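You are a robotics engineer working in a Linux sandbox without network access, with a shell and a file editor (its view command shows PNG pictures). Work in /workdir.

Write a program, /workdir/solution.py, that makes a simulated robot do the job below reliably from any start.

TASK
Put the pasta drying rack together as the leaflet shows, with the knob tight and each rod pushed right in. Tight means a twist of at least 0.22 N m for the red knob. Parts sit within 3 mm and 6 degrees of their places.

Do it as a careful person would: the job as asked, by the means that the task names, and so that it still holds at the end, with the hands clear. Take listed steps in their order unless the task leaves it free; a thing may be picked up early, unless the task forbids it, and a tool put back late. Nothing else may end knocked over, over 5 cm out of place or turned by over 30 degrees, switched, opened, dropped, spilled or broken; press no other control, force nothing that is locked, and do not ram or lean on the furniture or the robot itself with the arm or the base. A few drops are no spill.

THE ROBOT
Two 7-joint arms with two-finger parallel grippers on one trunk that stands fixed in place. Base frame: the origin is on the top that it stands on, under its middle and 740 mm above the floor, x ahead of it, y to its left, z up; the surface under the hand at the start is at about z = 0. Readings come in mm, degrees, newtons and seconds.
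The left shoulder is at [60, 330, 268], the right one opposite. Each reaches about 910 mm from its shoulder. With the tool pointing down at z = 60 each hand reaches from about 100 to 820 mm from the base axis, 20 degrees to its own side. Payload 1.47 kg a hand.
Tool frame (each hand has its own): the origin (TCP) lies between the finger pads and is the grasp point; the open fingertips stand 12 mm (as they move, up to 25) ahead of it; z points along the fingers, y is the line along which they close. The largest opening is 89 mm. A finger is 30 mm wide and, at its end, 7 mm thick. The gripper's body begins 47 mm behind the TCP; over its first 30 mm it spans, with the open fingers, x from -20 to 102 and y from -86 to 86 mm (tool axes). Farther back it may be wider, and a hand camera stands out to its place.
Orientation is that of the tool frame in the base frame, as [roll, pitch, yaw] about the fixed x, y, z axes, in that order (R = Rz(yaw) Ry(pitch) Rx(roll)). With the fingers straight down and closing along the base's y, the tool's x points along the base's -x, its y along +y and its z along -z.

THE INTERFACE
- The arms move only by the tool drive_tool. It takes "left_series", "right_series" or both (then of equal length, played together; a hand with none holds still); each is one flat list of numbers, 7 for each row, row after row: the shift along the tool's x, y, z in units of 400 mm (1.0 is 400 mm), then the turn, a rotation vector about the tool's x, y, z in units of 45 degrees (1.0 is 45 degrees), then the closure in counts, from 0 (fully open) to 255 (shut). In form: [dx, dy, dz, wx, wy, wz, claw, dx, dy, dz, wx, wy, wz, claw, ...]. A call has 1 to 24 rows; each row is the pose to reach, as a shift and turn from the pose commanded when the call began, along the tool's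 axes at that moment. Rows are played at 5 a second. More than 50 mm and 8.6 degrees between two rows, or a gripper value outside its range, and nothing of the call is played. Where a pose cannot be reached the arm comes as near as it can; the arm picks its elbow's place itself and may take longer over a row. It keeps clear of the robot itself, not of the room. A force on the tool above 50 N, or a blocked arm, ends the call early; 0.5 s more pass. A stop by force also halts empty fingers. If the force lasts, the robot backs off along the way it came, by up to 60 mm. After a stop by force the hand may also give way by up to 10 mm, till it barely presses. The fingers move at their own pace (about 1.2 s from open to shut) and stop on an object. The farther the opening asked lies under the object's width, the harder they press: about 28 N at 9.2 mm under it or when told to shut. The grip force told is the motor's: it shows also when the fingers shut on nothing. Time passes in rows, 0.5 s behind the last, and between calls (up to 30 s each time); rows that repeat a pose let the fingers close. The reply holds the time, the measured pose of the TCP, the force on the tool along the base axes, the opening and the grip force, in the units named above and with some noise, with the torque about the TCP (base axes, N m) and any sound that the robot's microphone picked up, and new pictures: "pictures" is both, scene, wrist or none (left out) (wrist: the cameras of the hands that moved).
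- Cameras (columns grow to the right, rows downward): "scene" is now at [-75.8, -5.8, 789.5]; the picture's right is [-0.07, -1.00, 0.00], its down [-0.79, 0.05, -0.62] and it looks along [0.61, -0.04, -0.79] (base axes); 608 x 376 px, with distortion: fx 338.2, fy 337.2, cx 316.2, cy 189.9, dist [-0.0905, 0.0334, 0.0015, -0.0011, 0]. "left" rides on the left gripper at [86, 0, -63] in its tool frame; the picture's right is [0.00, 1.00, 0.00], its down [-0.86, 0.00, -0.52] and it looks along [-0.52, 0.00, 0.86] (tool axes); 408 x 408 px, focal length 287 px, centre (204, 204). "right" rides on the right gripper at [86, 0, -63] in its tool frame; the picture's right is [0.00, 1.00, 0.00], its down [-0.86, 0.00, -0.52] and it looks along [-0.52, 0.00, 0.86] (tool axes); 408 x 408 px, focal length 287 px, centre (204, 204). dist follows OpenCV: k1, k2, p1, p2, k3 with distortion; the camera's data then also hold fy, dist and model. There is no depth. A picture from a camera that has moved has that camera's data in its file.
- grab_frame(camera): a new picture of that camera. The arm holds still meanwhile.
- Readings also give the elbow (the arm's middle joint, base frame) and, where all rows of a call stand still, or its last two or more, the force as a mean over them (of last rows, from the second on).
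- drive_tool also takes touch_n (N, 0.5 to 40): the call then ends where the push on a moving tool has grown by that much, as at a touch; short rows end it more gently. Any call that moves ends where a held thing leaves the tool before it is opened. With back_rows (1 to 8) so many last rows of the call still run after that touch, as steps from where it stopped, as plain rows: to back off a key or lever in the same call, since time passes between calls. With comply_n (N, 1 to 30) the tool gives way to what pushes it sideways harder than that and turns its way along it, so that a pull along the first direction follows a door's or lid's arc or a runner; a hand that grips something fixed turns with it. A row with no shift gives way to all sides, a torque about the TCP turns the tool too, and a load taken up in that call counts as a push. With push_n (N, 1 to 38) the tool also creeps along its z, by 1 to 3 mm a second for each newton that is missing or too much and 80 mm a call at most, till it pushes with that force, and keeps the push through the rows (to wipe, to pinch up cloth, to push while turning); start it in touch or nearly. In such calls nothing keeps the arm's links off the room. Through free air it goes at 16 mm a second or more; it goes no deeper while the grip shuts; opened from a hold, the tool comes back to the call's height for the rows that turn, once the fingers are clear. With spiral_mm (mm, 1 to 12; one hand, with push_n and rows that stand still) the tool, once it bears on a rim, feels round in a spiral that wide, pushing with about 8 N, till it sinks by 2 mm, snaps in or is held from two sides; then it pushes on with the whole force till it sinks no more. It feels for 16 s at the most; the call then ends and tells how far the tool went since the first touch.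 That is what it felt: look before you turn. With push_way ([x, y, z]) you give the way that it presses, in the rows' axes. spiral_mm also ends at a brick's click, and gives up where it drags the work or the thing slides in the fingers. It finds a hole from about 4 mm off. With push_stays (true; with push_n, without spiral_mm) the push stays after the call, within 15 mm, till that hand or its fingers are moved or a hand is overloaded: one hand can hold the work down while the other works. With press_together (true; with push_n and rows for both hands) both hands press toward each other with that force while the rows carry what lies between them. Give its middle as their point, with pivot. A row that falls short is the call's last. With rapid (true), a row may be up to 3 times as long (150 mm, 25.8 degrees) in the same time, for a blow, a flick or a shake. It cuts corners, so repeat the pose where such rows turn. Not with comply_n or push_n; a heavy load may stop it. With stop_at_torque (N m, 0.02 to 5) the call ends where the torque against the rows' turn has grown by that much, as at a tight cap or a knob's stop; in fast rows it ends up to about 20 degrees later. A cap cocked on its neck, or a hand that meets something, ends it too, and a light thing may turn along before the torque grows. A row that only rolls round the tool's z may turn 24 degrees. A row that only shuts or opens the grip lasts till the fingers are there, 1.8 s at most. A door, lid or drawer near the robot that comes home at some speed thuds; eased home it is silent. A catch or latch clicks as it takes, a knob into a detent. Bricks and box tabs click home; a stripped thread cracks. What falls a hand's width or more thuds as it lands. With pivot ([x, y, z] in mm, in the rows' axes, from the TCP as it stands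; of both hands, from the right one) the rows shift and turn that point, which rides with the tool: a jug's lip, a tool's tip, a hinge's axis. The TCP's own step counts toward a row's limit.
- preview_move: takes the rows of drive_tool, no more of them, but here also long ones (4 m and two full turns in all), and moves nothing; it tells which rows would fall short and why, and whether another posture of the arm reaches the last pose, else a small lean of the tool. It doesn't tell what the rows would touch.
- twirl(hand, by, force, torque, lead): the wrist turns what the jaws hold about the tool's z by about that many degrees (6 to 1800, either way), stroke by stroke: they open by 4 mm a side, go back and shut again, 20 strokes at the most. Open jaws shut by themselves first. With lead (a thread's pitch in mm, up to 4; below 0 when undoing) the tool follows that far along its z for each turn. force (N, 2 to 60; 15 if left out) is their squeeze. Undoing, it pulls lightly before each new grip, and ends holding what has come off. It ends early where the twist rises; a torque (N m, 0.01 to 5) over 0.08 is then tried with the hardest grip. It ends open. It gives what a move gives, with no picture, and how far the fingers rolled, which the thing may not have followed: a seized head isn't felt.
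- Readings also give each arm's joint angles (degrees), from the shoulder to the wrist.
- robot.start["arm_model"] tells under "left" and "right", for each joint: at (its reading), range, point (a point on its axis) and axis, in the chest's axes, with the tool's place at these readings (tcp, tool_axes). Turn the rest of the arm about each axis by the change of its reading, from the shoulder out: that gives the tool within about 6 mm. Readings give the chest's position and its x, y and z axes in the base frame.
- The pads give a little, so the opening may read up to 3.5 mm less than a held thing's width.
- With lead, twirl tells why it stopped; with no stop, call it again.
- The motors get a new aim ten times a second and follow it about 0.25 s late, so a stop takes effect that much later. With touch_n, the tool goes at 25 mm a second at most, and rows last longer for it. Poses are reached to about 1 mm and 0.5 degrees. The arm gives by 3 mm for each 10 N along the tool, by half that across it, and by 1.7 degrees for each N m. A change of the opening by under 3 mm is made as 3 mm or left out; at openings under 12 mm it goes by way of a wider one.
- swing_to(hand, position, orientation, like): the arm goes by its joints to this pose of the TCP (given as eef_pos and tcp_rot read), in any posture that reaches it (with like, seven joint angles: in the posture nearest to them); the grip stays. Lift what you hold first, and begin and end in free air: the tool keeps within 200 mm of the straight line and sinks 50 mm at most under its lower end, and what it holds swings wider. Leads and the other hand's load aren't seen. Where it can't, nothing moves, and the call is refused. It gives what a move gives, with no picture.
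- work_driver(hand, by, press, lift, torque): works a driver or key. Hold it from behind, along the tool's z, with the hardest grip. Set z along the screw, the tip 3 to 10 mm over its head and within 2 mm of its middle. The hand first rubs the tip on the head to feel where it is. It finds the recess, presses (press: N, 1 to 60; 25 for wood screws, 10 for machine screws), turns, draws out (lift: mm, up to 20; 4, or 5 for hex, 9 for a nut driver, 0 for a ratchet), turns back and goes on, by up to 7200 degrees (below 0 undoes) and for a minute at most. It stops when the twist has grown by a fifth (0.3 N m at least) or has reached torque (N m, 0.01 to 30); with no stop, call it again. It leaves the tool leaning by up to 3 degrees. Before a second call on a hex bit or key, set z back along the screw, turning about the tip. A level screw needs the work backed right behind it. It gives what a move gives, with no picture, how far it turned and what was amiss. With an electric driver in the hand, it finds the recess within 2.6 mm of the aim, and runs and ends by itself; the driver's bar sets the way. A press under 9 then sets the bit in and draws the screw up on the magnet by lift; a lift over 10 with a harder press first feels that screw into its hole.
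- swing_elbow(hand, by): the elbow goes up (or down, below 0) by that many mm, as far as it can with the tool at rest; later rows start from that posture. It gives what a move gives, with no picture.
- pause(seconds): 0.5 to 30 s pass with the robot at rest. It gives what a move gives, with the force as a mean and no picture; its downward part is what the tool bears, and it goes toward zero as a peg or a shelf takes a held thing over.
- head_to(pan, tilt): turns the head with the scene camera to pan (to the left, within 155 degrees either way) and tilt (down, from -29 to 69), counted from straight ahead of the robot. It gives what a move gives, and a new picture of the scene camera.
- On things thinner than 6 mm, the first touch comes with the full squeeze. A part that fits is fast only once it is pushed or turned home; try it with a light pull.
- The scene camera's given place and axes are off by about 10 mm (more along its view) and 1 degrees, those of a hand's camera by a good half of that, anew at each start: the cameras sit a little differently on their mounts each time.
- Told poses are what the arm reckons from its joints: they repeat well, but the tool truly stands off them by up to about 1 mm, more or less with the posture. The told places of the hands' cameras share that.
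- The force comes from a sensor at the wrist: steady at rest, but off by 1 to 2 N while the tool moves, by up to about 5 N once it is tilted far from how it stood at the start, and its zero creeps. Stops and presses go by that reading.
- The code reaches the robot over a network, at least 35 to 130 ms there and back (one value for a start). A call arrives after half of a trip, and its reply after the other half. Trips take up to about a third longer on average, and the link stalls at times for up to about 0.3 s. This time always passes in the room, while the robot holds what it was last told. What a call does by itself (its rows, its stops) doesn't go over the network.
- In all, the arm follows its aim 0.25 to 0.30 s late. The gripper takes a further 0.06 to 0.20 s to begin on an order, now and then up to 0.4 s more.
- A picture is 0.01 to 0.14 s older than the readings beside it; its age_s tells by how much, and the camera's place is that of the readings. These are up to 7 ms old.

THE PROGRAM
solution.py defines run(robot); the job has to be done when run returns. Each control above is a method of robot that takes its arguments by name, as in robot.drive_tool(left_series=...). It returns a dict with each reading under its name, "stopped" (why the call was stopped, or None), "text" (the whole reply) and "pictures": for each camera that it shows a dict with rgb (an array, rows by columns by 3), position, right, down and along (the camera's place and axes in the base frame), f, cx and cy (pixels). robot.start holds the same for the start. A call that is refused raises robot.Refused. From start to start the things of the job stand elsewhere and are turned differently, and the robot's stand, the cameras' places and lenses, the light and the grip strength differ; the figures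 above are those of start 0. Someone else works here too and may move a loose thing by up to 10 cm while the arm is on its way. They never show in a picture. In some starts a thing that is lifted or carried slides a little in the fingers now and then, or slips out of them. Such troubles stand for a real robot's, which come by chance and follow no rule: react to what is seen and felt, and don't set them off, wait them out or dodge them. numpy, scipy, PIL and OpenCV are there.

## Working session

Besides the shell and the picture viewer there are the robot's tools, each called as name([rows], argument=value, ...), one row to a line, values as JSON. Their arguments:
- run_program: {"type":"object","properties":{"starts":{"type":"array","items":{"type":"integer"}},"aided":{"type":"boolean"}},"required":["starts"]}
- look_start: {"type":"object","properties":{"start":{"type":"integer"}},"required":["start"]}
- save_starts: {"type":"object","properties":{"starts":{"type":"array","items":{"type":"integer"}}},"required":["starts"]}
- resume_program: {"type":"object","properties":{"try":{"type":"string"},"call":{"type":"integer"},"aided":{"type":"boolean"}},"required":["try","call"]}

Start 0 reads:
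t: 0.0
left_eef_pos: [446.0, 123.0, 272.1]
left_tcp_rot: [-180.0, 0.0, 180.0]
left_contact_force: [0.0, 0.0, 0.0]
left_ft_torque: [0.0, 0.0, 0.0]
left_width: 88.8
left_finger_force: 0.1
left_joint angles: [40.7, -7.7, -11.8, 117.8, -1.7, 69.7, -150.5]
left_elbow: [76.0, 329.9, 565.0]
right_eef_pos: [348.1, -179.4, 334.7]
right_tcp_rot: [-180.0, 0.0, -180.0]
right_contact_force: [0.0, 0.0, 0.0]
right_ft_torque: [0.0, 0.0, 0.0]
right_width: 88.8
right_finger_force: 0.0
right_joint angles: [61.1, -33.8, -24.4, 126.8, -13.3, 84.7, -138.3]
right_elbow: [19.9, -447.8, 538.0]
chest position: [-0.0, 0.1, 267.9]
chest axes: [[1.0, 0.0, 0.0], [0.0, 1.0, 0.0], [0.0, 0.0, 1.0]]
head pan, tilt: [-3.9, 52.0]
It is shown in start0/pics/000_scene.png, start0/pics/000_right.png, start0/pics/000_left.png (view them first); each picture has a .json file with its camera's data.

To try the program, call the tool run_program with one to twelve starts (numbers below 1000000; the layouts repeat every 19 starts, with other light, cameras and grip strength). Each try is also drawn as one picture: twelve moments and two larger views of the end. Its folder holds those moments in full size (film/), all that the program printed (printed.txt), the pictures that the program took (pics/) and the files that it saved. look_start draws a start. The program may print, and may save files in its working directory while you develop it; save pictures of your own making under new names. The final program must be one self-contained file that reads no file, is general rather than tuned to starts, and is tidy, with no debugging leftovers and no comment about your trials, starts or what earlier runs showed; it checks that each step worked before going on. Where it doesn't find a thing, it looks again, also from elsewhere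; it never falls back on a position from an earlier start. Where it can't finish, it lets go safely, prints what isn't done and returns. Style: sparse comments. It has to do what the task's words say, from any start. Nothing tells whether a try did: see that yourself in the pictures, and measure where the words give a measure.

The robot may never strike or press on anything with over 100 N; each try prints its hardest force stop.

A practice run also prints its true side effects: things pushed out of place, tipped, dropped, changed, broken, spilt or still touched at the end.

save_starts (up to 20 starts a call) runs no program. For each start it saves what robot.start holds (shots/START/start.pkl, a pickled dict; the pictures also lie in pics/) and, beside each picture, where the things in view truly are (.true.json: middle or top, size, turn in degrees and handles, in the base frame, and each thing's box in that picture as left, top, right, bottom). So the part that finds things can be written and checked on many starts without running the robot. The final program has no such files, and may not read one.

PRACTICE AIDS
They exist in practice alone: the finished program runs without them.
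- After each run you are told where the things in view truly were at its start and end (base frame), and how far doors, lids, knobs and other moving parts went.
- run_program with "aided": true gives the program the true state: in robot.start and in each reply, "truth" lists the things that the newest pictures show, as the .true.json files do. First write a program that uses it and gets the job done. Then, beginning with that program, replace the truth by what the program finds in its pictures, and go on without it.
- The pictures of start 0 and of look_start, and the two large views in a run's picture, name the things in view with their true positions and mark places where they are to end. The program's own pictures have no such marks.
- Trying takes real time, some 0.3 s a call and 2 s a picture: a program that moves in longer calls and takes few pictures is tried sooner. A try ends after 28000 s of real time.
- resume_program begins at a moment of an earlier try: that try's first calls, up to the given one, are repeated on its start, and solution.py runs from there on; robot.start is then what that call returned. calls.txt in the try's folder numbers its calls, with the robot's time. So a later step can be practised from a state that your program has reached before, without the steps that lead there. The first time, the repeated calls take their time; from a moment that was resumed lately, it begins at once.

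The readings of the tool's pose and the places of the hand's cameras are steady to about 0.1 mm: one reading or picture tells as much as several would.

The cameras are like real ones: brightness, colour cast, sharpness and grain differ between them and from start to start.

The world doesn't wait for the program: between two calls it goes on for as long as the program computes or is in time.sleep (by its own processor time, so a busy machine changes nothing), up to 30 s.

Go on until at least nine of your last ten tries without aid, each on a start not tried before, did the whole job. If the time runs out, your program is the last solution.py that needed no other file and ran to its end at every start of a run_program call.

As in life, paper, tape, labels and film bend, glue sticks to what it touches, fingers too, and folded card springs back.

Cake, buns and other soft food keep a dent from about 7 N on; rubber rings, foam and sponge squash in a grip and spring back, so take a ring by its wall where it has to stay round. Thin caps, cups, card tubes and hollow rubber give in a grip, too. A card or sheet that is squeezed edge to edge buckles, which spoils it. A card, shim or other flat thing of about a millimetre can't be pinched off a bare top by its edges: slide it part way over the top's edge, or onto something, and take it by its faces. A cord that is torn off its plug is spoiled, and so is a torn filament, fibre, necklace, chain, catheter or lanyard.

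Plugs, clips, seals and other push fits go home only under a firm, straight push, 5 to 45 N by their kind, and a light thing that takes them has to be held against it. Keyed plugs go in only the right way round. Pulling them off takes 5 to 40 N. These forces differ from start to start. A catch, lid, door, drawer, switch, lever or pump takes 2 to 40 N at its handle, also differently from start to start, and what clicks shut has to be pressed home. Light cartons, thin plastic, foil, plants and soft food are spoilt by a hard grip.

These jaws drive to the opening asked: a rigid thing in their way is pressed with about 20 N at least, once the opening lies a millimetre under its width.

```bash
cd /workdir && ls -laR . | head -50 && cat start0/pics/*.json && nproc && free -g && python3 -c "import cv2, scipy, numpy; print(cv2.__version__, scipy.__version__, numpy.__version__)"
```

```text
.:
total 16
drwxr-xr-x  4 agent agent 4096 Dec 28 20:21 .
drwxr-xr-x 22 root  root  4096 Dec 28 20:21 ..
drwxr-xr-x  2 agent agent 4096 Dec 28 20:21 pics
drwxr-xr-x  3 agent agent 4096 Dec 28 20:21 start0

./pics:
total 8
drwxr-xr-x 2 agent agent 4096 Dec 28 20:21 .
drwxr-xr-x 4 agent agent 4096 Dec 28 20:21 ..

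./start0:
total 12
drwxr-xr-x 3 agent agent 4096 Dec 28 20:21 .
drwxr-xr-x 4 agent agent 4096 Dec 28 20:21 ..
drwxr-xr-x 2 agent agent 4096 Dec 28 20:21 pics

./start0/pics:
total 780
drwxr-xr-x 2 agent agent   4096 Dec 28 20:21 .
drwxr-xr-x 3 agent agent   4096 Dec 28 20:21 ..
-rw-r--r-- 1 agent agent    192 Jan  1  1970 000_left.json
-rw-r--r-- 1 agent agent 206413 Jan  1  1970 000_left.png
-rw-r--r-- 1 agent agent    192 Jan  1  1970 000_right.json
-rw-r--r-- 1 agent agent 237900 Jan  1  1970 000_right.png
-rw-r--r-- 1 agent agent    274 Jan  1  1970 000_scene.json
-rw-r--r-- 1 agent agent 325296 Jan  1  1970 000_scene.png
{"position": [359.3, 122.7, 335.8], "right": [0.0009, 1.0, 0.0002], "down": [0.8556, -0.001, 0.5176], "along": [0.5176, -0.0004, -0.8556], "f": 287.1, "cx": 204.0, "cy": 204.0, "age_s": 0.033}{"position": [261.1, -180.0, 398.4], "right": [0.0007, 1.0, -0.0002], "down": [0.8554, -0.0006, 0.518], "along": [0.518, -0.0005, -0.8554], "f": 287.1, "cx": 204.0, "cy": 204.0, "age_s": 0.03}{"position": [-75.8, -5.8, 789.5], "right": [-0.0688, -0.9976, 0.0], "down": [-0.7863, 0.0543, -0.6155], "along": [0.6141, -0.0424, -0.7881], "f": 338.2, "cx": 316.2, "cy": 189.9, "fy": 337.2, "dist": [-0.0905, 0.0334, 0.0015, -0.0011, 0], "model": "radial", "age_s": 0.026}2
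               total        used        free      shared  buff/cache   available
Mem:               3           0           3           0           0           3
Swap:              0           0           0
4.12.0 1.16.1 2.3.5
```

View /workdir/start0/pics/000_scene.png

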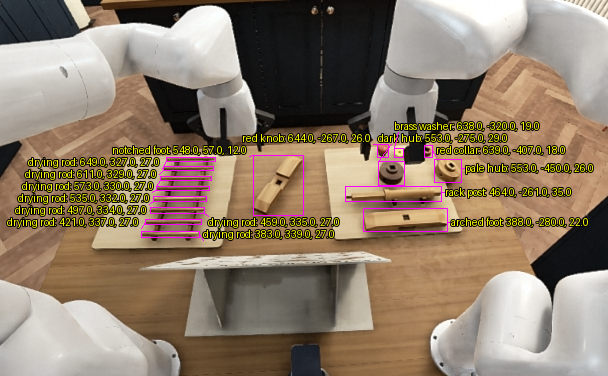

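View /workdir/start0/pics/000_right.png

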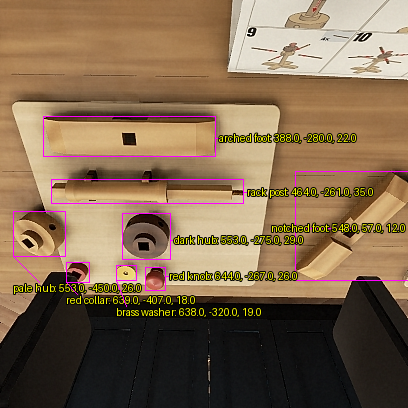

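View /workdir/start0/pics/000_left.png

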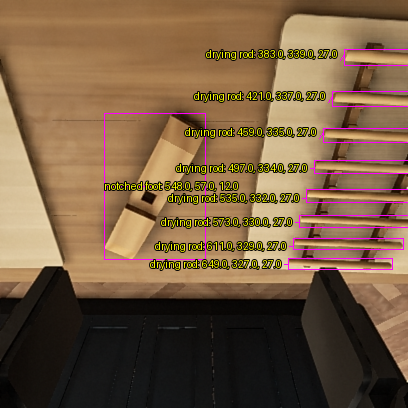

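```bash
cd /workdir && ls -la . pics
```

```text
.:
total 16
drwxr-xr-x  4 agent agent 4096 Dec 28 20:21 .
drwxr-xr-x 22 root  root  4096 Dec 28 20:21 ..
drwxr-xr-x  2 agent agent 4096 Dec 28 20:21 pics
drwxr-xr-x  3 agent agent 4096 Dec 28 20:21 start0

pics:
total 8
drwxr-xr-x 2 agent agent 4096 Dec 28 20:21 .
drwxr-xr-x 4 agent agent 4096 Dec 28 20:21 ..
```

save_starts(starts=[0,1,2,3,4,5,6,7,8,9,10,11,12,13,14,15,16,17,18])

```text
shots/0: start.pkl, pics/000_scene.true.json, pics/000_right.true.json, pics/000_left.true.json
shots/1: start.pkl, pics/000_scene.true.json, pics/000_right.true.json, pics/000_left.true.json
shots/2: start.pkl, pics/000_scene.true.json, pics/000_right.true.json, pics/000_left.true.json
shots/3: start.pkl, pics/000_scene.true.json, pics/000_right.true.json, pics/000_left.true.json
shots/4: start.pkl, pics/000_scene.true.json, pics/000_right.true.json, pics/000_left.true.json
shots/5: start.pkl, pics/000_scene.true.json, pics/000_right.true.json, pics/000_left.true.json
shots/6: start.pkl, pics/000_scene.true.json, pics/000_right.true.json, pics/000_left.true.json
shots/7: start.pkl, pics/000_scene.true.json, pics/000_right.true.json, pics/000_left.true.json
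shots/8: start.pkl, pics/000_scene.true.json, pics/000_right.true.json, pics/000_left.true.json
shots/9: start.pkl, pics/000_scene.true.json, pics/000_right.true.json, pics/000_left.true.json
shots/10: start.pkl, pics/000_scene.true.json, pics/000_right.true.json, pics/000_left.true.json
shots/11: start.pkl, pics/000_scene.true.json, pics/000_right.true.json, pics/000_left.true.json
shots/12: start.pkl, pics/000_scene.true.json, pics/000_right.true.json, pics/000_left.true.json
shots/13: start.pkl, pics/000_scene.true.json, pics/000_right.true.json, pics/000_left.true.json
shots/14: start.pkl, pics/000_scene.true.json, pics/000_right.true.json, pics/000_left.true.json
shots/15: start.pkl, pics/000_scene.true.json, pics/000_right.true.json, pics/000_left.true.json
shots/16: start.pkl, pics/000_scene.true.json, pics/000_right.true.json, pics/000_left.true.json
shots/17: start.pkl, pics/000_scene.true.json, pics/000_right.true.json, pics/000_left.true.json
shots/18: start.pkl, pics/000_scene.true.json, pics/000_right.true.json, pics/000_left.true.json
```

```bash
cd /workdir && cat shots/0/pics/000_scene.true.json; echo; python3 -c "
import pickle,pprint
d=pickle.load(open('shots/0/start.pkl','rb'))
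for k,v in d.items():
    if k=='pictures':
        for c,p in v.items(): print(c,{a:(b.shape if a=='rgb' else b) for a,b in p.items()})
    else: print(k, v)
"
python3 -c "
from PIL import Image
ims=[Image.open(f'shots/{i}/pics/000_scene.png') for i in range(19)]
for k in range(0,19,6):
    W=Image.new('RGB',(608*3,376*2))
    for j,im in enumerate(ims[k:k+6]): W.paste(im,((j%3)*608,(j//3)*376))
    W.save(f'/tmp/sheet{k}.png')
"
```

```text
{"time_s": 0.0, "things": [{"name": "notched foot", "centre": [548.0, 57.0, 12.0], "size": [220.0, 44.0, 24.0], "yaw": -29.0, "tilt": 0, "foot_top_z": [0.0, 24.0], "box": [253, 155, 303, 215]}, {"name": "arched foot", "centre": [388.0, -280.0, 22.0], "size": [220.0, 44.0, 24.0], "yaw": 90.0, "tilt": 0, "foot_top_z": [10.0, 34.0], "box": [363, 208, 447, 231]}, {"name": "rack post", "centre": [464.0, -261.0, 35.0], "size": [32.0, 32.0, 267.0], "yaw": -180.0, "tilt": 90, "foot_top_z": [18.0, 52.0], "box": [345, 186, 441, 201]}, {"name": "pale hub", "centre": [553.0, -450.0, 26.0], "size": [72.0, 72.0, 38.0], "yaw": -148.0, "tilt": 12, "foot_top_z": [-3.0, 55.0], "box": [434, 159, 461, 182]}, {"name": "drying rod", "centre": [649.0, 327.0, 27.0], "size": [10.0, 10.0, 150.0], "yaw": -3.0, "tilt": 90, "foot_top_z": [21.0, 33.0], "box": [166, 157, 215, 161]}, {"name": "drying rod", "centre": [611.0, 329.0, 27.0], "size": [10.0, 10.0, 150.0], "yaw": -3.0, "tilt": 90, "foot_top_z": [21.0, 33.0], "box": [163, 166, 213, 170]}, {"name": "drying rod", "centre": [573.0, 330.0, 27.0], "size": [10.0, 10.0, 150.0], "yaw": -3.0, "tilt": 90, "foot_top_z": [21.0, 33.0], "box": [160, 176, 211, 180]}, {"name": "drying rod", "centre": [535.0, 332.0, 27.0], "size": [10.0, 10.0, 150.0], "yaw": -3.0, "tilt": 90, "foot_top_z": [21.0, 33.0], "box": [156, 186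, 209, 190]}, {"name": "red collar", "centre": [639.0, -407.0, 18.0], "size": [34.0, 34.0, 16.0], "yaw": -35.0, "tilt": 0, "foot_top_z": [10.0, 26.0], "box": [424, 145, 432, 157]}, {"name": "dark hub", "centre": [553.0, -275.0, 29.0], "size": [72.0, 72.0, 38.0], "yaw": 90.0, "tilt": 0, "foot_top_z": [10.0, 48.0], "box": [378, 161, 404, 185]}, {"name": "drying rod", "centre": [497.0, 334.0, 27.0], "size": [10.0, 10.0, 150.0], "yaw": -3.0, "tilt": 90, "foot_top_z": [21.0, 33.0], "box": [153, 196, 206, 201]}, {"name": "drying rod", "centre": [459.0, 335.0, 27.0], "size": [10.0, 10.0, 150.0], "yaw": -3.0, "tilt": 90, "foot_top_z": [21.0, 33.0], "box": [150, 207, 204, 213]}, {"name": "drying rod", "centre": [421.0, 337.0, 27.0], "size": [10.0, 10.0, 150.0], "yaw": -3.0, "tilt": 90, "foot_top_z": [21.0, 33.0], "box": [145, 219, 201, 224]}, {"name": "drying rod", "centre": [383.0, 339.0, 27.0], "size": [10.0, 10.0, 150.0], "yaw": -3.0, "tilt": 90, "foot_top_z": [21.0, 33.0], "box": [141, 231, 199, 237]}, {"name": "brass washer", "centre": [638.0, -320.0, 19.0], "size": [34.0, 32.0, 2.0], "yaw": 90.0, "tilt": 0, "foot_top_z": [18.0, 21.0], "box": [394, 148, 403, 157]}, {"name": "red knob", "centre": [644.0, -267.0, 26.0], "size": [34.0, 34.0, 32.0], "yaw": 100.0, "tilt": 0, "foot_top_z": [10.0, 42.0], "box": [377, 144, 388, 157]}]}
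stopped None
text t: 0.0
left_eef_pos: [446.0, 123.0, 272.1]
left_tcp_rot: [-180.0, 0.0, 180.0]
left_contact_force: [0.0, 0.0, 0.0]
left_ft_torque: [0.0, 0.0, 0.0]
left_width: 88.8
left_finger_force: 0.1
left_joint angles: [40.7, -7.7, -11.8, 117.8, -1.7, 69.7, -150.5]
left_elbow: [76.0, 329.9, 565.0]
right_eef_pos: [348.1, -179.4, 334.7]
right_tcp_rot: [-180.0, 0.0, -180.0]
right_contact_force: [0.0, 0.0, 0.0]
right_ft_torque: [0.0, 0.0, 0.0]
right_width: 88.8
right_finger_force: 0.0
right_joint angles: [61.1, -33.8, -24.4, 126.8, -13.3, 84.7, -138.3]
right_elbow: [19.9, -447.8, 538.0]
chest position: [-0.0, 0.1, 267.9]
chest axes: [[1.0, 0.0, 0.0], [0.0, 1.0, 0.0], [0.0, 0.0, 1.0]]
head pan, tilt: [-3.9, 52.0]
t 0.0
left_eef_pos [446.0, 123.0, 272.1]
left_tcp_rot [-180.0, 0.0, 180.0]
left_contact_force [0.0, 0.0, 0.0]
left_ft_torque [0.0, 0.0, 0.0]
left_width 88.8
left_finger_force 0.1
left_joint angles [40.7, -7.7, -11.8, 117.8, -1.7, 69.7, -150.5]
left_elbow [76.0, 329.9, 565.0]
right_eef_pos [348.1, -179.4, 334.7]
right_tcp_rot [-180.0, 0.0, -180.0]
right_contact_force [0.0, 0.0, 0.0]
right_ft_torque [0.0, 0.0, 0.0]
right_width 88.8
right_finger_force 0.0
right_joint angles [61.1, -33.8, -24.4, 126.8, -13.3, 84.7, -138.3]
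right_elbow [19.9, -447.8, 538.0]
chest position [-0.0, 0.1, 267.9]
chest axes [[1.0, 0.0, 0.0], [0.0, 1.0, 0.0], [0.0, 0.0, 1.0]]
head pan, tilt [-3.9, 52.0]
scene {'position': array([-75.8,  -5.8, 789.5]), 'right': array([-0.0688, -0.9976,  0.    ]), 'down': array([-0.7863,  0.0543, -0.6155]), 'along': array([ 0.6141, -0.0424, -0.7881]), 'f': 338.2, 'cx': 316.2, 'cy': 189.9, 'fy': 337.2, 'dist': array([-0.0905,  0.0334,  0.0015, -0.0011,  0.    ]), 'model': 'radial', 'age_s': 0.026, 'rgb': (376, 608, 3)}
right {'position': array([ 261.1, -180. ,  398.4]), 'right': array([ 7.e-04,  1.e+00, -2.e-04]), 'down': array([ 8.554e-01, -6.000e-04,  5.180e-01]), 'along': array([ 5.180e-01, -5.000e-04, -8.554e-01]), 'f': 287.1, 'cx': 204.0, 'cy': 204.0, 'age_s': 0.03, 'rgb': (408, 408, 3)}
left {'position': array([359.3, 122.7, 335.8]), 'right': array([9.e-04, 1.e+00, 2.e-04]), 'down': array([ 0.8556, -0.001 ,  0.5176]), 'along': array([ 5.176e-01, -4.000e-04, -8.556e-01]), 'f': 287.1, 'cx': 204.0, 'cy': 204.0, 'age_s': 0.033, 'rgb': (408, 408, 3)}
arm_model {'left': {'at': [40.67, -7.65, -11.79, 117.82, -1.66, 69.68, -150.46], 'range': [[-175.0, 175.0], [-116.0, 118.0], [-175.0, 175.0], [-3.0, 181.0], [-175.0, 175.0], [-95.0, 178.0], [-175.0, 175.0]], 'point': [[60.0, 330.0, 0.0], [60.0, 330.0, 0.0], [30.4, 355.4, 290.4], [76.0, 330.4, 297.3], [379.9, 160.6, 251.0], [379.9, 160.6, 251.0], [446.0, 123.1, 154.0]], 'axis': [[0.0, 0.0, -1.0], [0.6517, 0.7585, 0.0], [0.101, -0.0868, -0.9911], [0.4843, 0.8745, -0.0272], [-0.8157, 0.4626, 0.3473], [0.4933, 0.8699, -0.0001], [0.0, 0.0, 1.0]], 'slides': [False, False, False, False, False, False, False], 'tcp': [446.0, 123.1, 4.2], 'tool_axes': [[-1.0, 0.0002, 0.0], [0.0002, 1.0, 0.0], [0.0, 0.0, -1.0]]}, 'right': {'at': [61.14, -33.77, -24.41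, 126.76, -13.34, 84.72, -138.28], 'range': [[-175.0, 175.0], [-116.0, 118.0], [-175.0, 175.0], [-3.0, 181.0], [-175.0, 175.0], [-95.0, 178.0], [-175.0, 175.0]], 'point': [[60.0, -330.0, 0.0], [60.0, -330.0, 0.0], [-18.6, -472.6, 243.6], [19.6, -448.3, 270.2], [291.2, -230.1, 313.8], [291.2, -230.1, 313.8], [348.0, -179.5, 216.8]], 'axis': [[0.0, 0.0, 1.0], [-0.8758, 0.4827, 0.0], [-0.2683, -0.4868, 0.8313], [-0.6317, 0.7404, 0.2298], [0.7433, 0.6626, -0.0919], [-0.6655, 0.7464, -0.0001], [0.0, -0.0001, -1.0]], 'slides': [False, False, False, False, False, False, False], 'tcp': [348.0, -179.5, 67.0], 'tool_axes': [[-1.0, 0.0, 0.0], [0.0, 1.0, 0.0], [0.0, -0.0001, -1.0]]}}
```

View /tmp/sheet0.png

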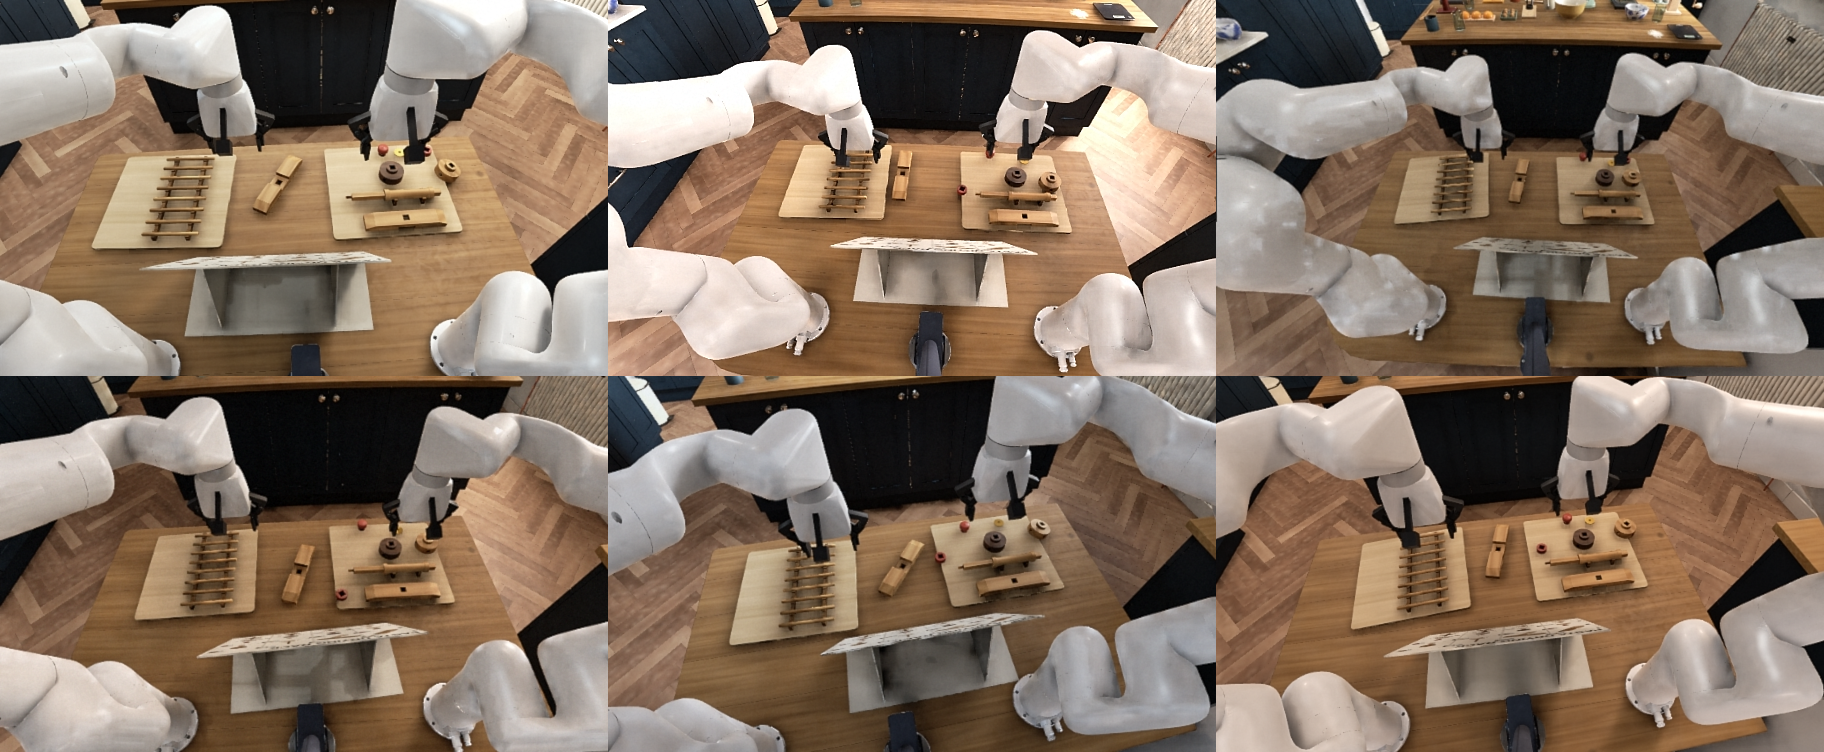

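```bash
cd /workdir && python3 -c "
import json,pickle
import collections
T=collections.defaultdict(list)
for i in range(19):
    seen={}
    for c in ['scene','left','right']:
        for t in json.load(open(f'shots/{i}/pics/000_{c}.true.json'))['things']:
            seen[(t['name'],tuple(t['centre']))]=t
    rods=sorted([t for t in seen.values() if t['name']=='drying rod'],key=lambda t:t['centre'][0])
    for t in seen.values():
        if t['name']!='drying rod': T[t['name']].append((i,t['centre'],t['yaw'],t['tilt'],t['size']))
    T['rods'].append((i,len(rods),rods[0]['centre'],rods[-1]['centre'],rods[0]['yaw']))
    d=pickle.load(open(f'shots/{i}/start.pkl','rb'))
    T['robot'].append((i,d['left_eef_pos'],d['right_eef_pos'],d['head pan, tilt'],round(d['pictures']['scene']['f']),d['pictures']['left']['f'],d['pictures']['right']['f']))
for k,v in T.items():
    print(k, v[0][-1], len(set(str(x[-1]) for x in v)))
    for x in v: print('  ',*(x[:-1] if k not in('rods','robot') else x))
" | sed 's/\.0\b//g'
```

```text
notched foot [220, 44, 24] 1
   0 [548, 57, 12] -29 0
   1 [556, 123, 12] 179 0
   2 [548, 68, 12] -8 0
   3 [485, 21, 12] 163 0
   4 [518, -67, 12] 143 0
   5 [562, 13, 12] -14 0
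   6 [481, 16, 12] 34 0
   7 [449, 36, 12] 137 0
   8 [574, -59, 12] -7 0
   9 [538, 7, 12] 152 0
   10 [483, 89, 12] -170 0
   11 [450, 103, 12] -153 0
   12 [434, 12, 12] -146 0
   13 [465, -29, 12] -112 0
   14 [493, -77, 12] -161 0
   15 [595, -10, 12] -2 0
   16 [515, 71, 12] 37 0
   17 [523, -30, 12] 10 0
   18 [526, -1, 12] -14 0
arched foot [220, 44, 24] 1
   0 [388, -280, 22] 90 0
   1 [388, -280, 22] 90 0
   2 [388, -280, 22] 90 0
   3 [388, -280, 22] 90 0
   4 [388, -380, 22] 90 0
   5 [388, -280, 22] 90 0
   6 [388, -280, 22] 90 0
   7 [389, -284, 22] 91 0
   8 [388, -380, 22] 90 0
   9 [388, -280, 22] 90 0
   10 [388, -280, 22] 90 0
   11 [388, -180, 22] 90 0
   12 [388, -280, 22] 90 0
   13 [614, -348, 22] 135 0
   14 [388, -380, 22] 90 0
   15 [390, -386, 22] 91 0
   16 [338, -230, 22] 90 0
   17 [388, -330, 22] 90 0
   18 [388, -280, 22] 90 0
rack post [32, 32, 267] 1
   0 [464, -261, 35] -180 90
   1 [464, -261, 35] -180 90
   2 [464, -261, 35] -180 90
   3 [464, -261, 35] -180 90
   4 [464, -361, 35] -180 90
   5 [464, -261, 35] -180 90
   6 [464, -261, 35] -180 90
   7 [464, -265, 35] -179 90
   8 [464, -361, 35] -180 90
   9 [464, -261, 35] -180 90
   10 [464, -261, 35] -180 90
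   11 [464, -161, 35] -180 90
   12 [464, -261, 35] -180 90
   13 [654, -281, 35] -135 90
   14 [464, -361, 35] -180 90
   15 [465, -367, 35] -179 90
   16 [414, -211, 35] -180 90
   17 [464, -311, 35] -180 90
   18 [464, -261, 35] -180 90
pale hub [72, 72, 38] 1
   0 [553, -450, 26] -148 12
   1 [539, -394, 29] -5 0
   2 [553, -385, 29] 90 0
   3 [570, -401, 29] 85 0
   4 [583, -546, 27] 100 14
   5 [580, -431, 29] 29 0
   6 [553, -385, 29] 90 0
   7 [555, -387, 29] 91 0
   8 [556, -544, 27] 138 14
   9 [558, -402, 29] -99 0
   10 [539, -422, 29] 75 0
   11 [552, -340, 28] 108 16
   12 [601, -441, 28] 165 16
   13 [875, -304, 29] 1 0
   14 [553, -534, 29] 81 0
   15 [569, -519, 29] -25 0
   16 [530, -379, 29] -17 0
   17 [553, -435, 29] 90 0
   18 [553, -385, 29] 90 0
red collar [34, 34, 16] 1
   0 [639, -407, 18] -35 0
   1 [490, -86, 18] -114 0
   2 [656, -388, 18] 136 0
   3 [390, -102, 18] -63 0
   4 [524, -188, 18] 87 0
   5 [537, -130, 18] 155 0
   6 [633, -90, 18] -114 0
   8 [557, -210, 18] -154 0
   9 [683, -125, 16] -99 36
   10 [557, -93, 18] -153 0
   11 [574, -21, 18] 1 0
   12 [687, -413, 15] 85 26
   13 [686, -3, 14] -87 24
   14 [430, -192, 18] -101 0
   15 [661, -274, 18] -23 0
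   16 [605, -124, 18] 90 0
   17 [663, -147, 18] -104 0
   18 [384, -126, 18] -29 0
dark hub [72, 72, 38] 1
   0 [553, -275, 29] 90 0
   1 [553, -275, 29] 90 0
   2 [553, -275, 29] 90 0
   3 [553, -275, 29] 90 0
   4 [553, -375, 29] 90 0
   5 [553, -275, 29] 90 0
   6 [553, -275, 29] 90 0
   7 [554, -277, 29] 91 0
   8 [553, -375, 29] 90 0
   9 [553, -275, 29] 90 0
   10 [553, -275, 29] 90 0
   11 [553, -175, 29] 90 0
   12 [553, -275, 29] 90 0
   13 [727, -228, 29] 135 0
   14 [553, -375, 29] 90 0
   15 [555, -379, 29] 91 0
   16 [503, -225, 29] 90 0
   17 [553, -325, 29] 90 0
   18 [553, -275, 29] 90 0
brass washer [34, 32, 2] 1
   0 [638, -320, 19] 90 0
   1 [638, -320, 19] 90 0
   2 [638, -320, 19] 90 0
   3 [638, -320, 19] 90 0
   4 [638, -420, 19] 90 0
   5 [638, -320, 19] 90 0
   6 [638, -320, 19] 90 0
   7 [639, -322, 19] 91 0
   8 [638, -420, 19] 90 0
   9 [638, -320, 19] 90 0
   10 [638, -320, 19] 90 0
   11 [638, -220, 19] 90 0
   12 [638, -320, 19] 90 0
   13 [819, -199, 19] 135 0
   14 [638, -420, 19] 90 0
   15 [640, -423, 19] 91 0
   16 [588, -270, 19] 90 0
   17 [638, -370, 19] 90 0
   18 [638, -320, 19] 90 0
red knob [34, 34, 32] 1
   0 [644, -267, 26] 100 0
   1 [659, -193, 26] 0 0
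   2 [663, -199, 26] -129 0
   3 [660, -198, 26] -36 0
   4 [633, -295, 26] -48 0
   5 [651, -240, 26] -31 0
   6 [667, -259, 26] -95 0
   7 [638, -232, 26] 91 0
   8 [667, -360, 26] 147 0
   9 [642, -259, 26] 39 0
   10 [638, -230, 26] 90 0
   11 [638, -130, 26] 90 0
   12 [632, -203, 26] -166 0
   13 [755, -136, 26] 135 0
   14 [645, -357, 26] -159 0
   15 [639, -333, 26] 91 0
   16 [618, -180, 26] 86 0
   17 [655, -274, 26] 102 0
   18 [660, -260, 26] -2 0
rods -3 11
   0 8 [383, 339, 27] [649, 327, 27] -3
   1 8 [394, 303, 27] [660, 313, 27] 2
   2 8 [390, 311, 27] [654, 342, 27] 7
   3 8 [379, 288, 27] [645, 297, 27] 2
   4 8 [366, 218, 27] [632, 209, 27] -2
   5 8 [380, 245, 27] [645, 265, 27] 4
   6 8 [366, 323, 27] [632, 329, 27] 1
   7 8 [376, 316, 27] [642, 316, 27] 0
   8 8 [377, 159, 27] [642, 168, 27] 2
   9 8 [377, 307, 27] [643, 295, 27] -3
   10 8 [377, 332, 27] [643, 337, 27] 1
   11 8 [364, 419, 27] [630, 416, 27] -1
   12 8 [377, 311, 27] [641, 286, 27] -5
   13 8 [192, 41, 27] [381, 229, 27] 45
   14 8 [383, 183, 27] [649, 173, 27] -2
   15 8 [381, 208, 27] [646, 222, 27] 3
   16 8 [338, 356, 27] [604, 352, 27] -1
   17 8 [394, 261, 27] [660, 270, 27] 2
   18 8 [361, 249, 27] [627, 252, 27] 1
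robot 287.1 1
   0 [446, 123, 272.1] [348.1, -179.4, 334.7] [-3.9, 52] 338 287.1 287.1
   1 [413.5, 207.9, 253.2] [427.2, -177.9, 284.4] [3.7, 53.3] 282 287.1 287.1
   2 [438.3, 148.5, 269.1] [418, -198.5, 287] [1.8, 53.8] 251 287.1 287.1
   3 [434.5, 159.3, 278.9] [419.7, -264.1, 256.7] [-3.6, 52] 310 287.1 287.1
   4 [381.5, 88.6, 298.5] [385.6, -256, 336.2] [-11.9, 53.4] 321 287.1 287.1
   5 [365, 141.9, 332.7] [422, -189.7, 305.3] [-7.8, 53.6] 301 287.1 287.1
   6 [445.3, 125.4, 249] [424.2, -184.4, 277.3] [0.2, 52.7] 344 287.1 287.1
   7 [372.6, 120.2, 343] [413, -208.9, 252.9] [-1.5, 53.6] 347 287.1 287.1
   8 [527.3, 84, 353.1] [408.3, -330.4, 305.2] [-23, 52.1] 285 287.1 287.1
   9 [372.5, 121.5, 349] [388.9, -251.5, 300.7] [-7, 54.3] 290 287.1 287.1
   10 [411.1, 212.5, 264] [437.3, -150.9, 295.2] [2.7, 53.1] 267 287.1 287.1
   11 [439, 295.5, 271.2] [453.3, -93.7, 276.3] [8.5, 52.9] 248 287.1 287.1
   12 [451.6, 101.6, 274.8] [362, -149.4, 323.5] [-5.7, 53.5] 300 287.1 287.1
   13 [368.1, 133.6, 315.9] [386.5, -253.3, 351.6] [-6.2, 55.9] 285 287.1 287.1
   14 [389.5, 40.5, 305.2] [405.1, -369.4, 279.5] [-10, 51.4] 250 287.1 287.1
   15 [455, 83.3, 267.7] [451.1, -374.6, 285] [0.5, 43.5] 342 287.1 287.1
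   16 [354.4, 165.9, 323] [430, -170.4, 279.3] [-1.5, 53.9] 270 287.1 287.1
   17 [385.6, 70.1, 326.6] [481.5, -324.5, 268.8] [-1.3, 53.9] 299 287.1 287.1
   18 [450, 108.4, 273.4] [358.9, -156.6, 320.4] [-5.8, 52.3] 248 287.1 287.1
hub board [350, 330, 35] 1
   7 [514, -263, 18] 91 0
```

View /tmp/sheet6.png

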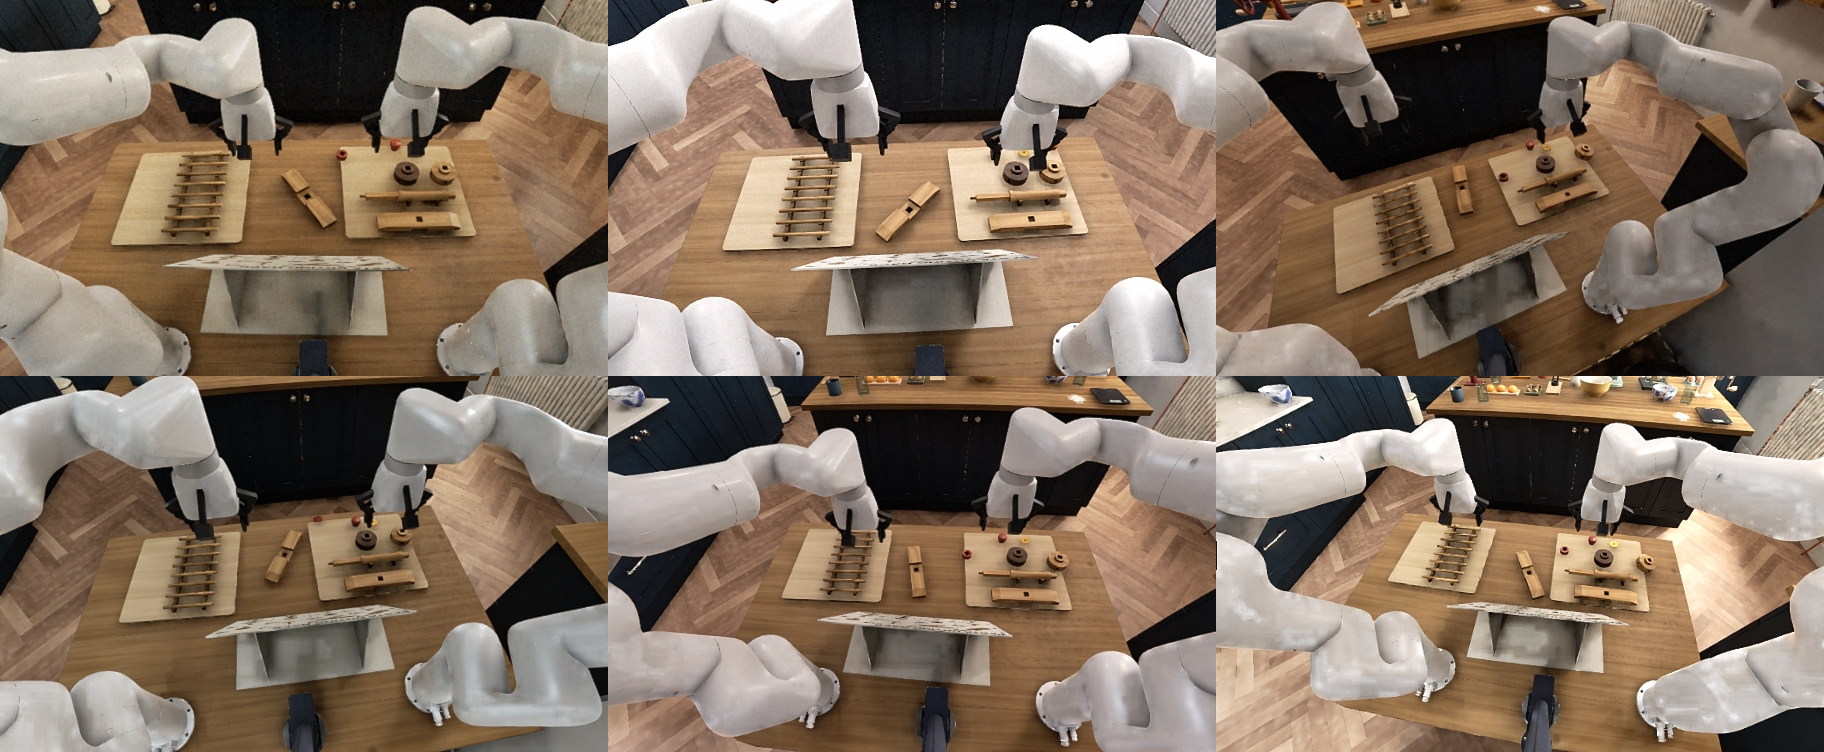

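View /tmp/sheet12.png

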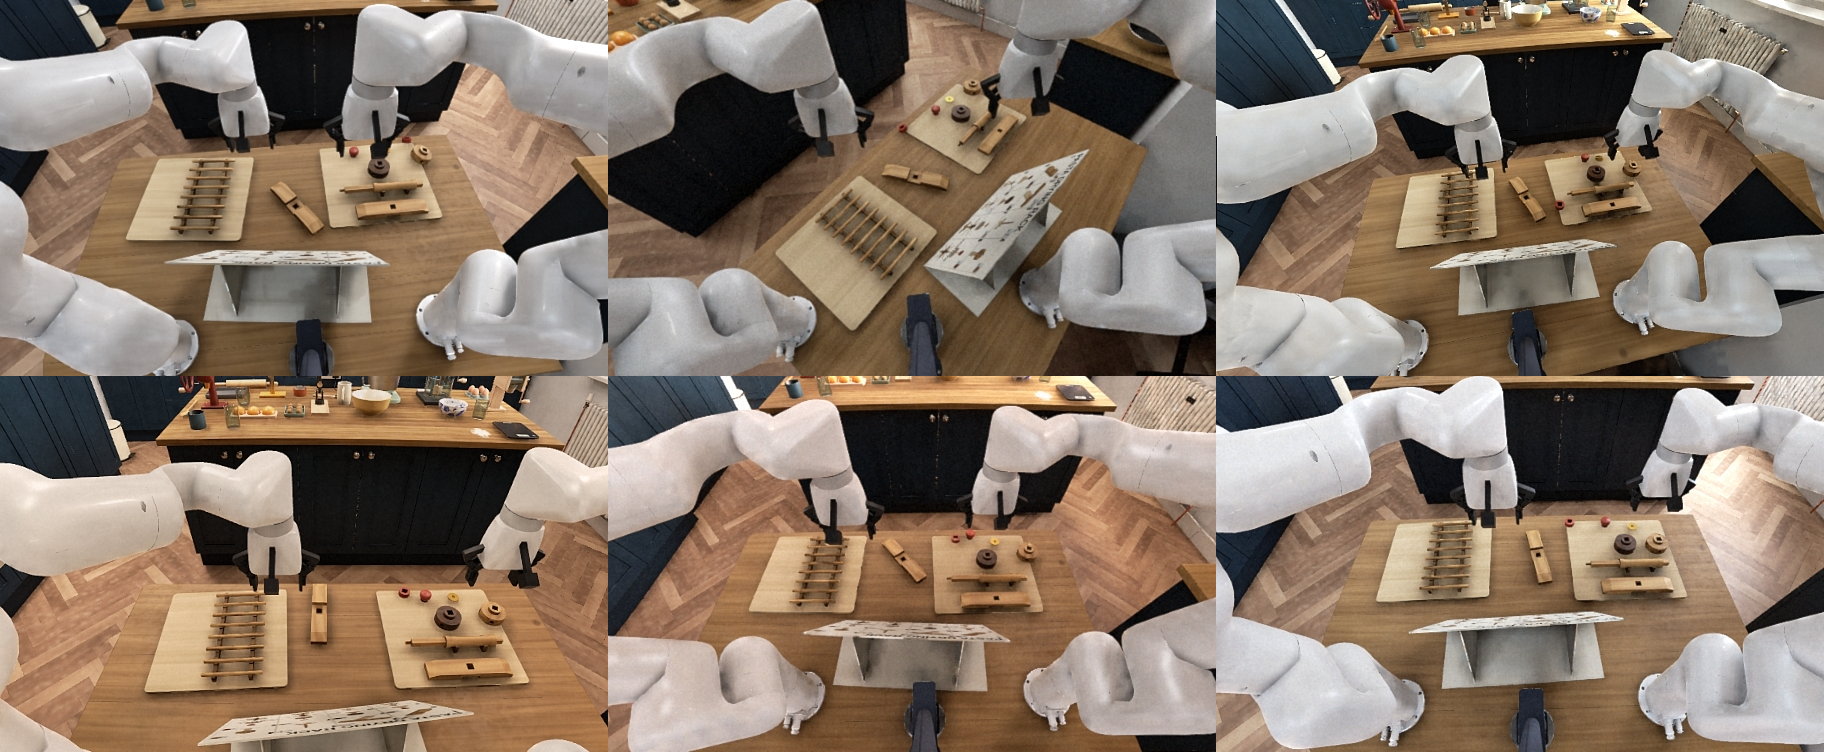

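```bash
mkdir -p /workdir/dev && cd /workdir && cat > dev/base.py <<'EOF'
import numpy as np, cv2, pickle
from scipy.spatial.transform import Rotation as Rot

def unit(v):
    v = np.asarray(v, float); return v / np.linalg.norm(v)
def rpy(R): return Rot.from_matrix(R).as_euler('xyz', degrees=True)
def frame(z, x):
    z = unit(z); x = np.asarray(x, float); x = unit(x - z * (x @ z))
    return np.column_stack([x, np.cross(z, x), z])
def Rz(a): return Rot.from_euler('z', a, degrees=True).as_matrix()
def down(yaw): return Rz(yaw) @ np.diag([-1., 1., -1.])
CAM_P = np.array([86., 0, -63])
CAM_R = np.column_stack([[0, 1, 0], [-.8555, 0, -.5178], [-.5178, 0, .8555]])
def cam_pose(pos, along, dn):
    along = unit(along); dn = np.asarray(dn, float); dn = unit(dn - along * (dn @ along))
    C = np.column_stack([np.cross(dn, along), dn, along])
    R = C @ CAM_R.T
    R = Rot.from_matrix(R).as_matrix()
    return np.asarray(pos, float) - R @ CAM_P, R

class Bot:
    def __init__(s, robot):
        s.r = robot; s.last = robot.start; s.claw = {'left': 0, 'right': 0}; s.n = 0
    def pose(s, h):
        return np.array(s.last[h + '_eef_pos'], float), Rot.from_euler('xyz', s.last[h + '_tcp_rot'], degrees=True).as_matrix()
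    def call(s, name, **k):
        out = getattr(s.r, name)(**k)
        if 'left_eef_pos' in out or 'right_eef_pos' in out:
            s.last = {**s.last, **out}
        return out
    def swing(s, h, p, R, **k):
        return s.call('swing_to', hand=h, position=[float(v) for v in p], orientation=[float(v) for v in rpy(R)], **k)
    def move(s, h, p, R=None, step=40, astep=8, claw=None, hold=0, **k):
        p0, R0 = s.pose(h)
        if R is None: R = R0
        if claw is not None: s.claw[h] = claw
        d = R0.T @ (np.asarray(p, float) - p0); w = Rot.from_matrix(R0.T @ R).as_rotvec(degrees=True)
        n = max(1, int(np.ceil(max(np.linalg.norm(d) / step, np.linalg.norm(w) / astep))))
        m = min(n, 24 - hold)
        rows = []
        for i in list(range(1, m + 1)) + [m] * hold:
            rows += list(d * i / n / 400) + list(w * i / n / 45) + [s.claw[h]]
        out = s.call('drive_tool', **{h + '_series': [float(v) for v in rows]}, **k)
        if m < n and not out['stopped']: return s.move(h, p, R, step, astep, None, hold, **k)
        return out
    def snap(s, cam, name):
        out = s.r.grab_frame(camera=cam)
        pic = out['pictures'][cam]
        cv2.imwrite(name + '.png', pic['rgb'][..., ::-1])
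        pickle.dump({'pic': pic, 'truth': out.get('truth'), 'last': {k: v for k, v in s.last.items() if k not in ('pictures', 'truth')}}, open(name + '.pkl', 'wb'))
        return pic
EOF
cat > dev/t1.py <<'EOF'
def run(robot):
    b = Bot(robot)
    print(b.swing('right', [400, -400, 330], down(0))['text'])
    k = 0
    for pos, al in [([560, 30, 330], [-1, 0, -.6]), ([450, 150, 290], [-1, 0, -.6]), ([450, 30, 290], [-1, 0, -.6]), ([450, -90, 290], [-1, 0, -.6]),
                    ([440, -90, 260], [-1, 0, -1]), ([440, 30, 260], [-1, 0, -1]), ([440, 150, 260], [-1, 0, -1])]:
        p, R = cam_pose(pos, al, [0, 0, -1])
        try:
            o = b.swing('left', p, R)
            print(p, o['text'])
        except robot.Refused as e:
            print('refused', e); continue
        b.snap('left', f'leaf{k}'); k += 1
EOF
cat dev/base.py dev/t1.py > solution.py
```

```text
(no output)
```

run_program(starts=[0], aided=true)

```text
start 0: the program ran to its end; ended at 8 s after 12 calls; force stops 0; side effects: pasta rack leaflet is still touched; picture: runs/002_start0/film.png
truly, at the start (base frame, mm): notched foot middle [548.0, 57.0, 12.0], turned -29.0 degrees; arched foot middle [388.0, -280.0, 22.0], turned 90.0 degrees; rack post middle [464.0, -261.0, 35.0], turned -180.0 degrees; pale hub middle [553.0, -450.0, 26.0], turned -148.0 degrees; drying rod middle [649.0, 327.0, 27.0], turned -3.0 degrees; drying rod middle [611.0, 329.0, 27.0], turned -3.0 degrees; drying rod middle [573.0, 330.0, 27.0], turned -3.0 degrees; drying rod middle [535.0, 332.0, 27.0], turned -3.0 degrees; red collar middle [639.0, -407.0, 18.0], turned -35.0 degrees; dark hub middle [553.0, -275.0, 29.0], turned 90.0 degrees; drying rod middle [497.0,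 334.0, 27.0], turned -3.0 degrees; drying rod middle [459.0, 335.0, 27.0], turned -3.0 degrees; drying rod middle [421.0, 337.0, 27.0], turned -3.0 degrees; drying rod middle [383.0, 339.0, 27.0], turned -3.0 degrees; brass washer middle [638.0, -320.0, 19.0], turned 90.0 degrees; red knob middle [644.0, -267.0, 26.0], turned 100.0 degrees
truly, at the end (base frame, mm): notched foot middle [548.0, 57.0, 12.0], turned -29.0 degrees; arched foot middle [388.0, -280.0, 22.0], turned 90.0 degrees; rack post middle [464.0, -261.0, 35.0], turned -180.0 degrees; pale hub middle [553.0, -450.0, 26.0], turned -148.0 degrees; drying rod middle [649.0, 327.0, 27.0], turned -3.0 degrees; drying rod middle [611.0, 329.0, 27.0], turned -3.0 degrees; drying rod middle [573.0, 330.0, 27.0], turned -3.0 degrees; drying rod middle [535.0, 332.0, 27.0], turned -3.0 degrees; red collar middle [639.0, -407.0, 18.0], turned -35.0 degrees; dark hub middle [553.0, -275.0, 29.0], turned 90.0 degrees; drying rod middle [497.0, 334.0, 27.0], turned -3.0 degrees; drying rod middle [459.0, 335.0, 27.0], turned -3.0 degrees; drying rod middle [421.0, 337.0, 27.0], turned -3.0 degrees; drying rod middle [383.0, 339.0, 27.0], turned -3.0 degrees; brass washer middle [638.0, -320.0, 19.0], turned 90.0 degrees; red knob middle [644.0, -267.0, 26.0], turned 100.0 degrees
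1, 512.2]
the left upper arm leant on something, up to 56 N
chest position: [-0.1, 0.0, 267.9]
chest axes: [[1.0, -0.0001, 0.0004], [0.0001, 1.0, 0.0004], [-0.0004, -0.0004, 1.0]]
head pan, tilt: [-3.9, 52.0]
hardest press of base, trunk or arm so far: 58 N
stops so far: 2
stopped (left hand): the arm was blocked (upper arm on something outside); the commanded pose is now the measured one
refused it found no way there; nothing moved
refused it found no way there; nothing moved
[399.35859605  30.         161.4440449 ] t: 6.3
left_eef_pos: [390.9, 132.9, 206.4]
left_tcp_rot: [160.0, -85.2, -159.7]
left_contact_force: [-1.1, -3.7, 1.8]
left_ft_torque: [0.06, -0.28, -0.56]
left_width: 88.8
left_finger_force: 0.1
left_joint angles: [-9.0, 58.9, 40.3, 72.3, 13.6, 133.1, -133.7]
left_elbow: [334.0, 339.1, 385.0]
right_eef_pos: [400.4, -399.2, 329.7]
right_tcp_rot: [179.8, 0.0, -179.9]
right_contact_force: [0.0, -0.1, -0.1]
right_ft_torque: [0.02, 0.0, -0.01]
right_width: 88.8
right_finger_force: 0.1
right_joint angles: [52.8, -41.7, -44.7, 123.0, -27.8, 89.4, -163.4]
right_elbow: [-12.0, -485.1, 512.2]
the left upper arm leant on something, up to 55 N
chest position: [-0.0, 0.0, 267.9]
chest axes: [[1.0, -0.0001, 0.0002], [0.0001, 1.0, 0.0005], [-0.0002, -0.0005, 1.0]]
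head pan, tilt: [-3.9, 52.0]
hardest press of base, trunk or arm so far: 58 N
stops so far: 3
stopped (left hand): the arm was blocked (upper arm on something outside); the commanded pose is now the measured one
[399.35859605 150.         161.4440449 ] t: 7.9
left_eef_pos: [397.6, 146.5, 173.4]
left_tcp_rot: [177.2, -77.9, -177.1]
left_contact_force: [-0.8, -2.9, 1.6]
left_ft_torque: [0.1, -0.24, -0.42]
left_width: 88.8
left_finger_force: 0.1
left_joint angles: [-13.1, 59.1, 44.9, 75.4, 4.5, 126.6, -137.4]
left_elbow: [332.0, 354.9, 387.1]
right_eef_pos: [400.5, -399.1, 329.8]
right_tcp_rot: [179.8, 0.0, -179.9]
right_contact_force: [-0.1, 0.0, 0.0]
right_ft_torque: [0.0, -0.02, -0.01]
right_width: 88.8
right_finger_force: 0.1
right_joint angles: [52.8, -41.7, -44.7, 123.0, -27.8, 89.4, -163.4]
right_elbow: [-12.0, -485.1, 512.2]
the left upper arm leant on something, up to 51 N
chest position: [-0.1, 0.0, 267.9]
chest axes: [[1.0, 0.0, 0.0004], [0.0, 1.0, 0.0005], [-0.0004, -0.0005, 1.0]]
head pan, tilt: [-3.9, 52.0]
hardest press of base, trunk or arm so far: 58 N
stops so far: 4
stopped (left hand): the arm was blocked (upper arm on something outside); the commanded pose is now the measured one
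```

```bash
cd /workdir && ls runs/002_start0 runs/002_start0/*/ && cat runs/002_start0/calls.txt | cut -c1-200
```

```text
runs/002_start0:
calls.txt
film
film.png
leaf0.pkl
leaf0.png
leaf1.pkl
leaf1.png
leaf2.pkl
leaf2.png
leaf3.pkl
leaf3.png
pics
printed.txt
solution.py

runs/002_start0/film/:
00_0s.png
01_0s.png
02_0s.png
03_5s.png
04_5s.png
05_5s.png
06_5s.png
07_5s.png
08_5s.png
09_8s.png
10_8s.png
11_8s.png

runs/002_start0/pics/:
000_left.json
000_left.png
000_right.json
000_right.png
000_scene.json
000_scene.png
004_left.json
004_left.png
007_left.json
007_left.png
011_left.json
011_left.png
013_left.json
013_left.png
1 2.0 s swing_to
2 4.3 s swing_to
3 4.4 s grab_frame
4 5.3 s swing_to
5 5.3 s grab_frame
6 6.3 s swing_to
7 6.4 s grab_frame
8 7.9 s swing_to
9 7.9 s grab_frame
```

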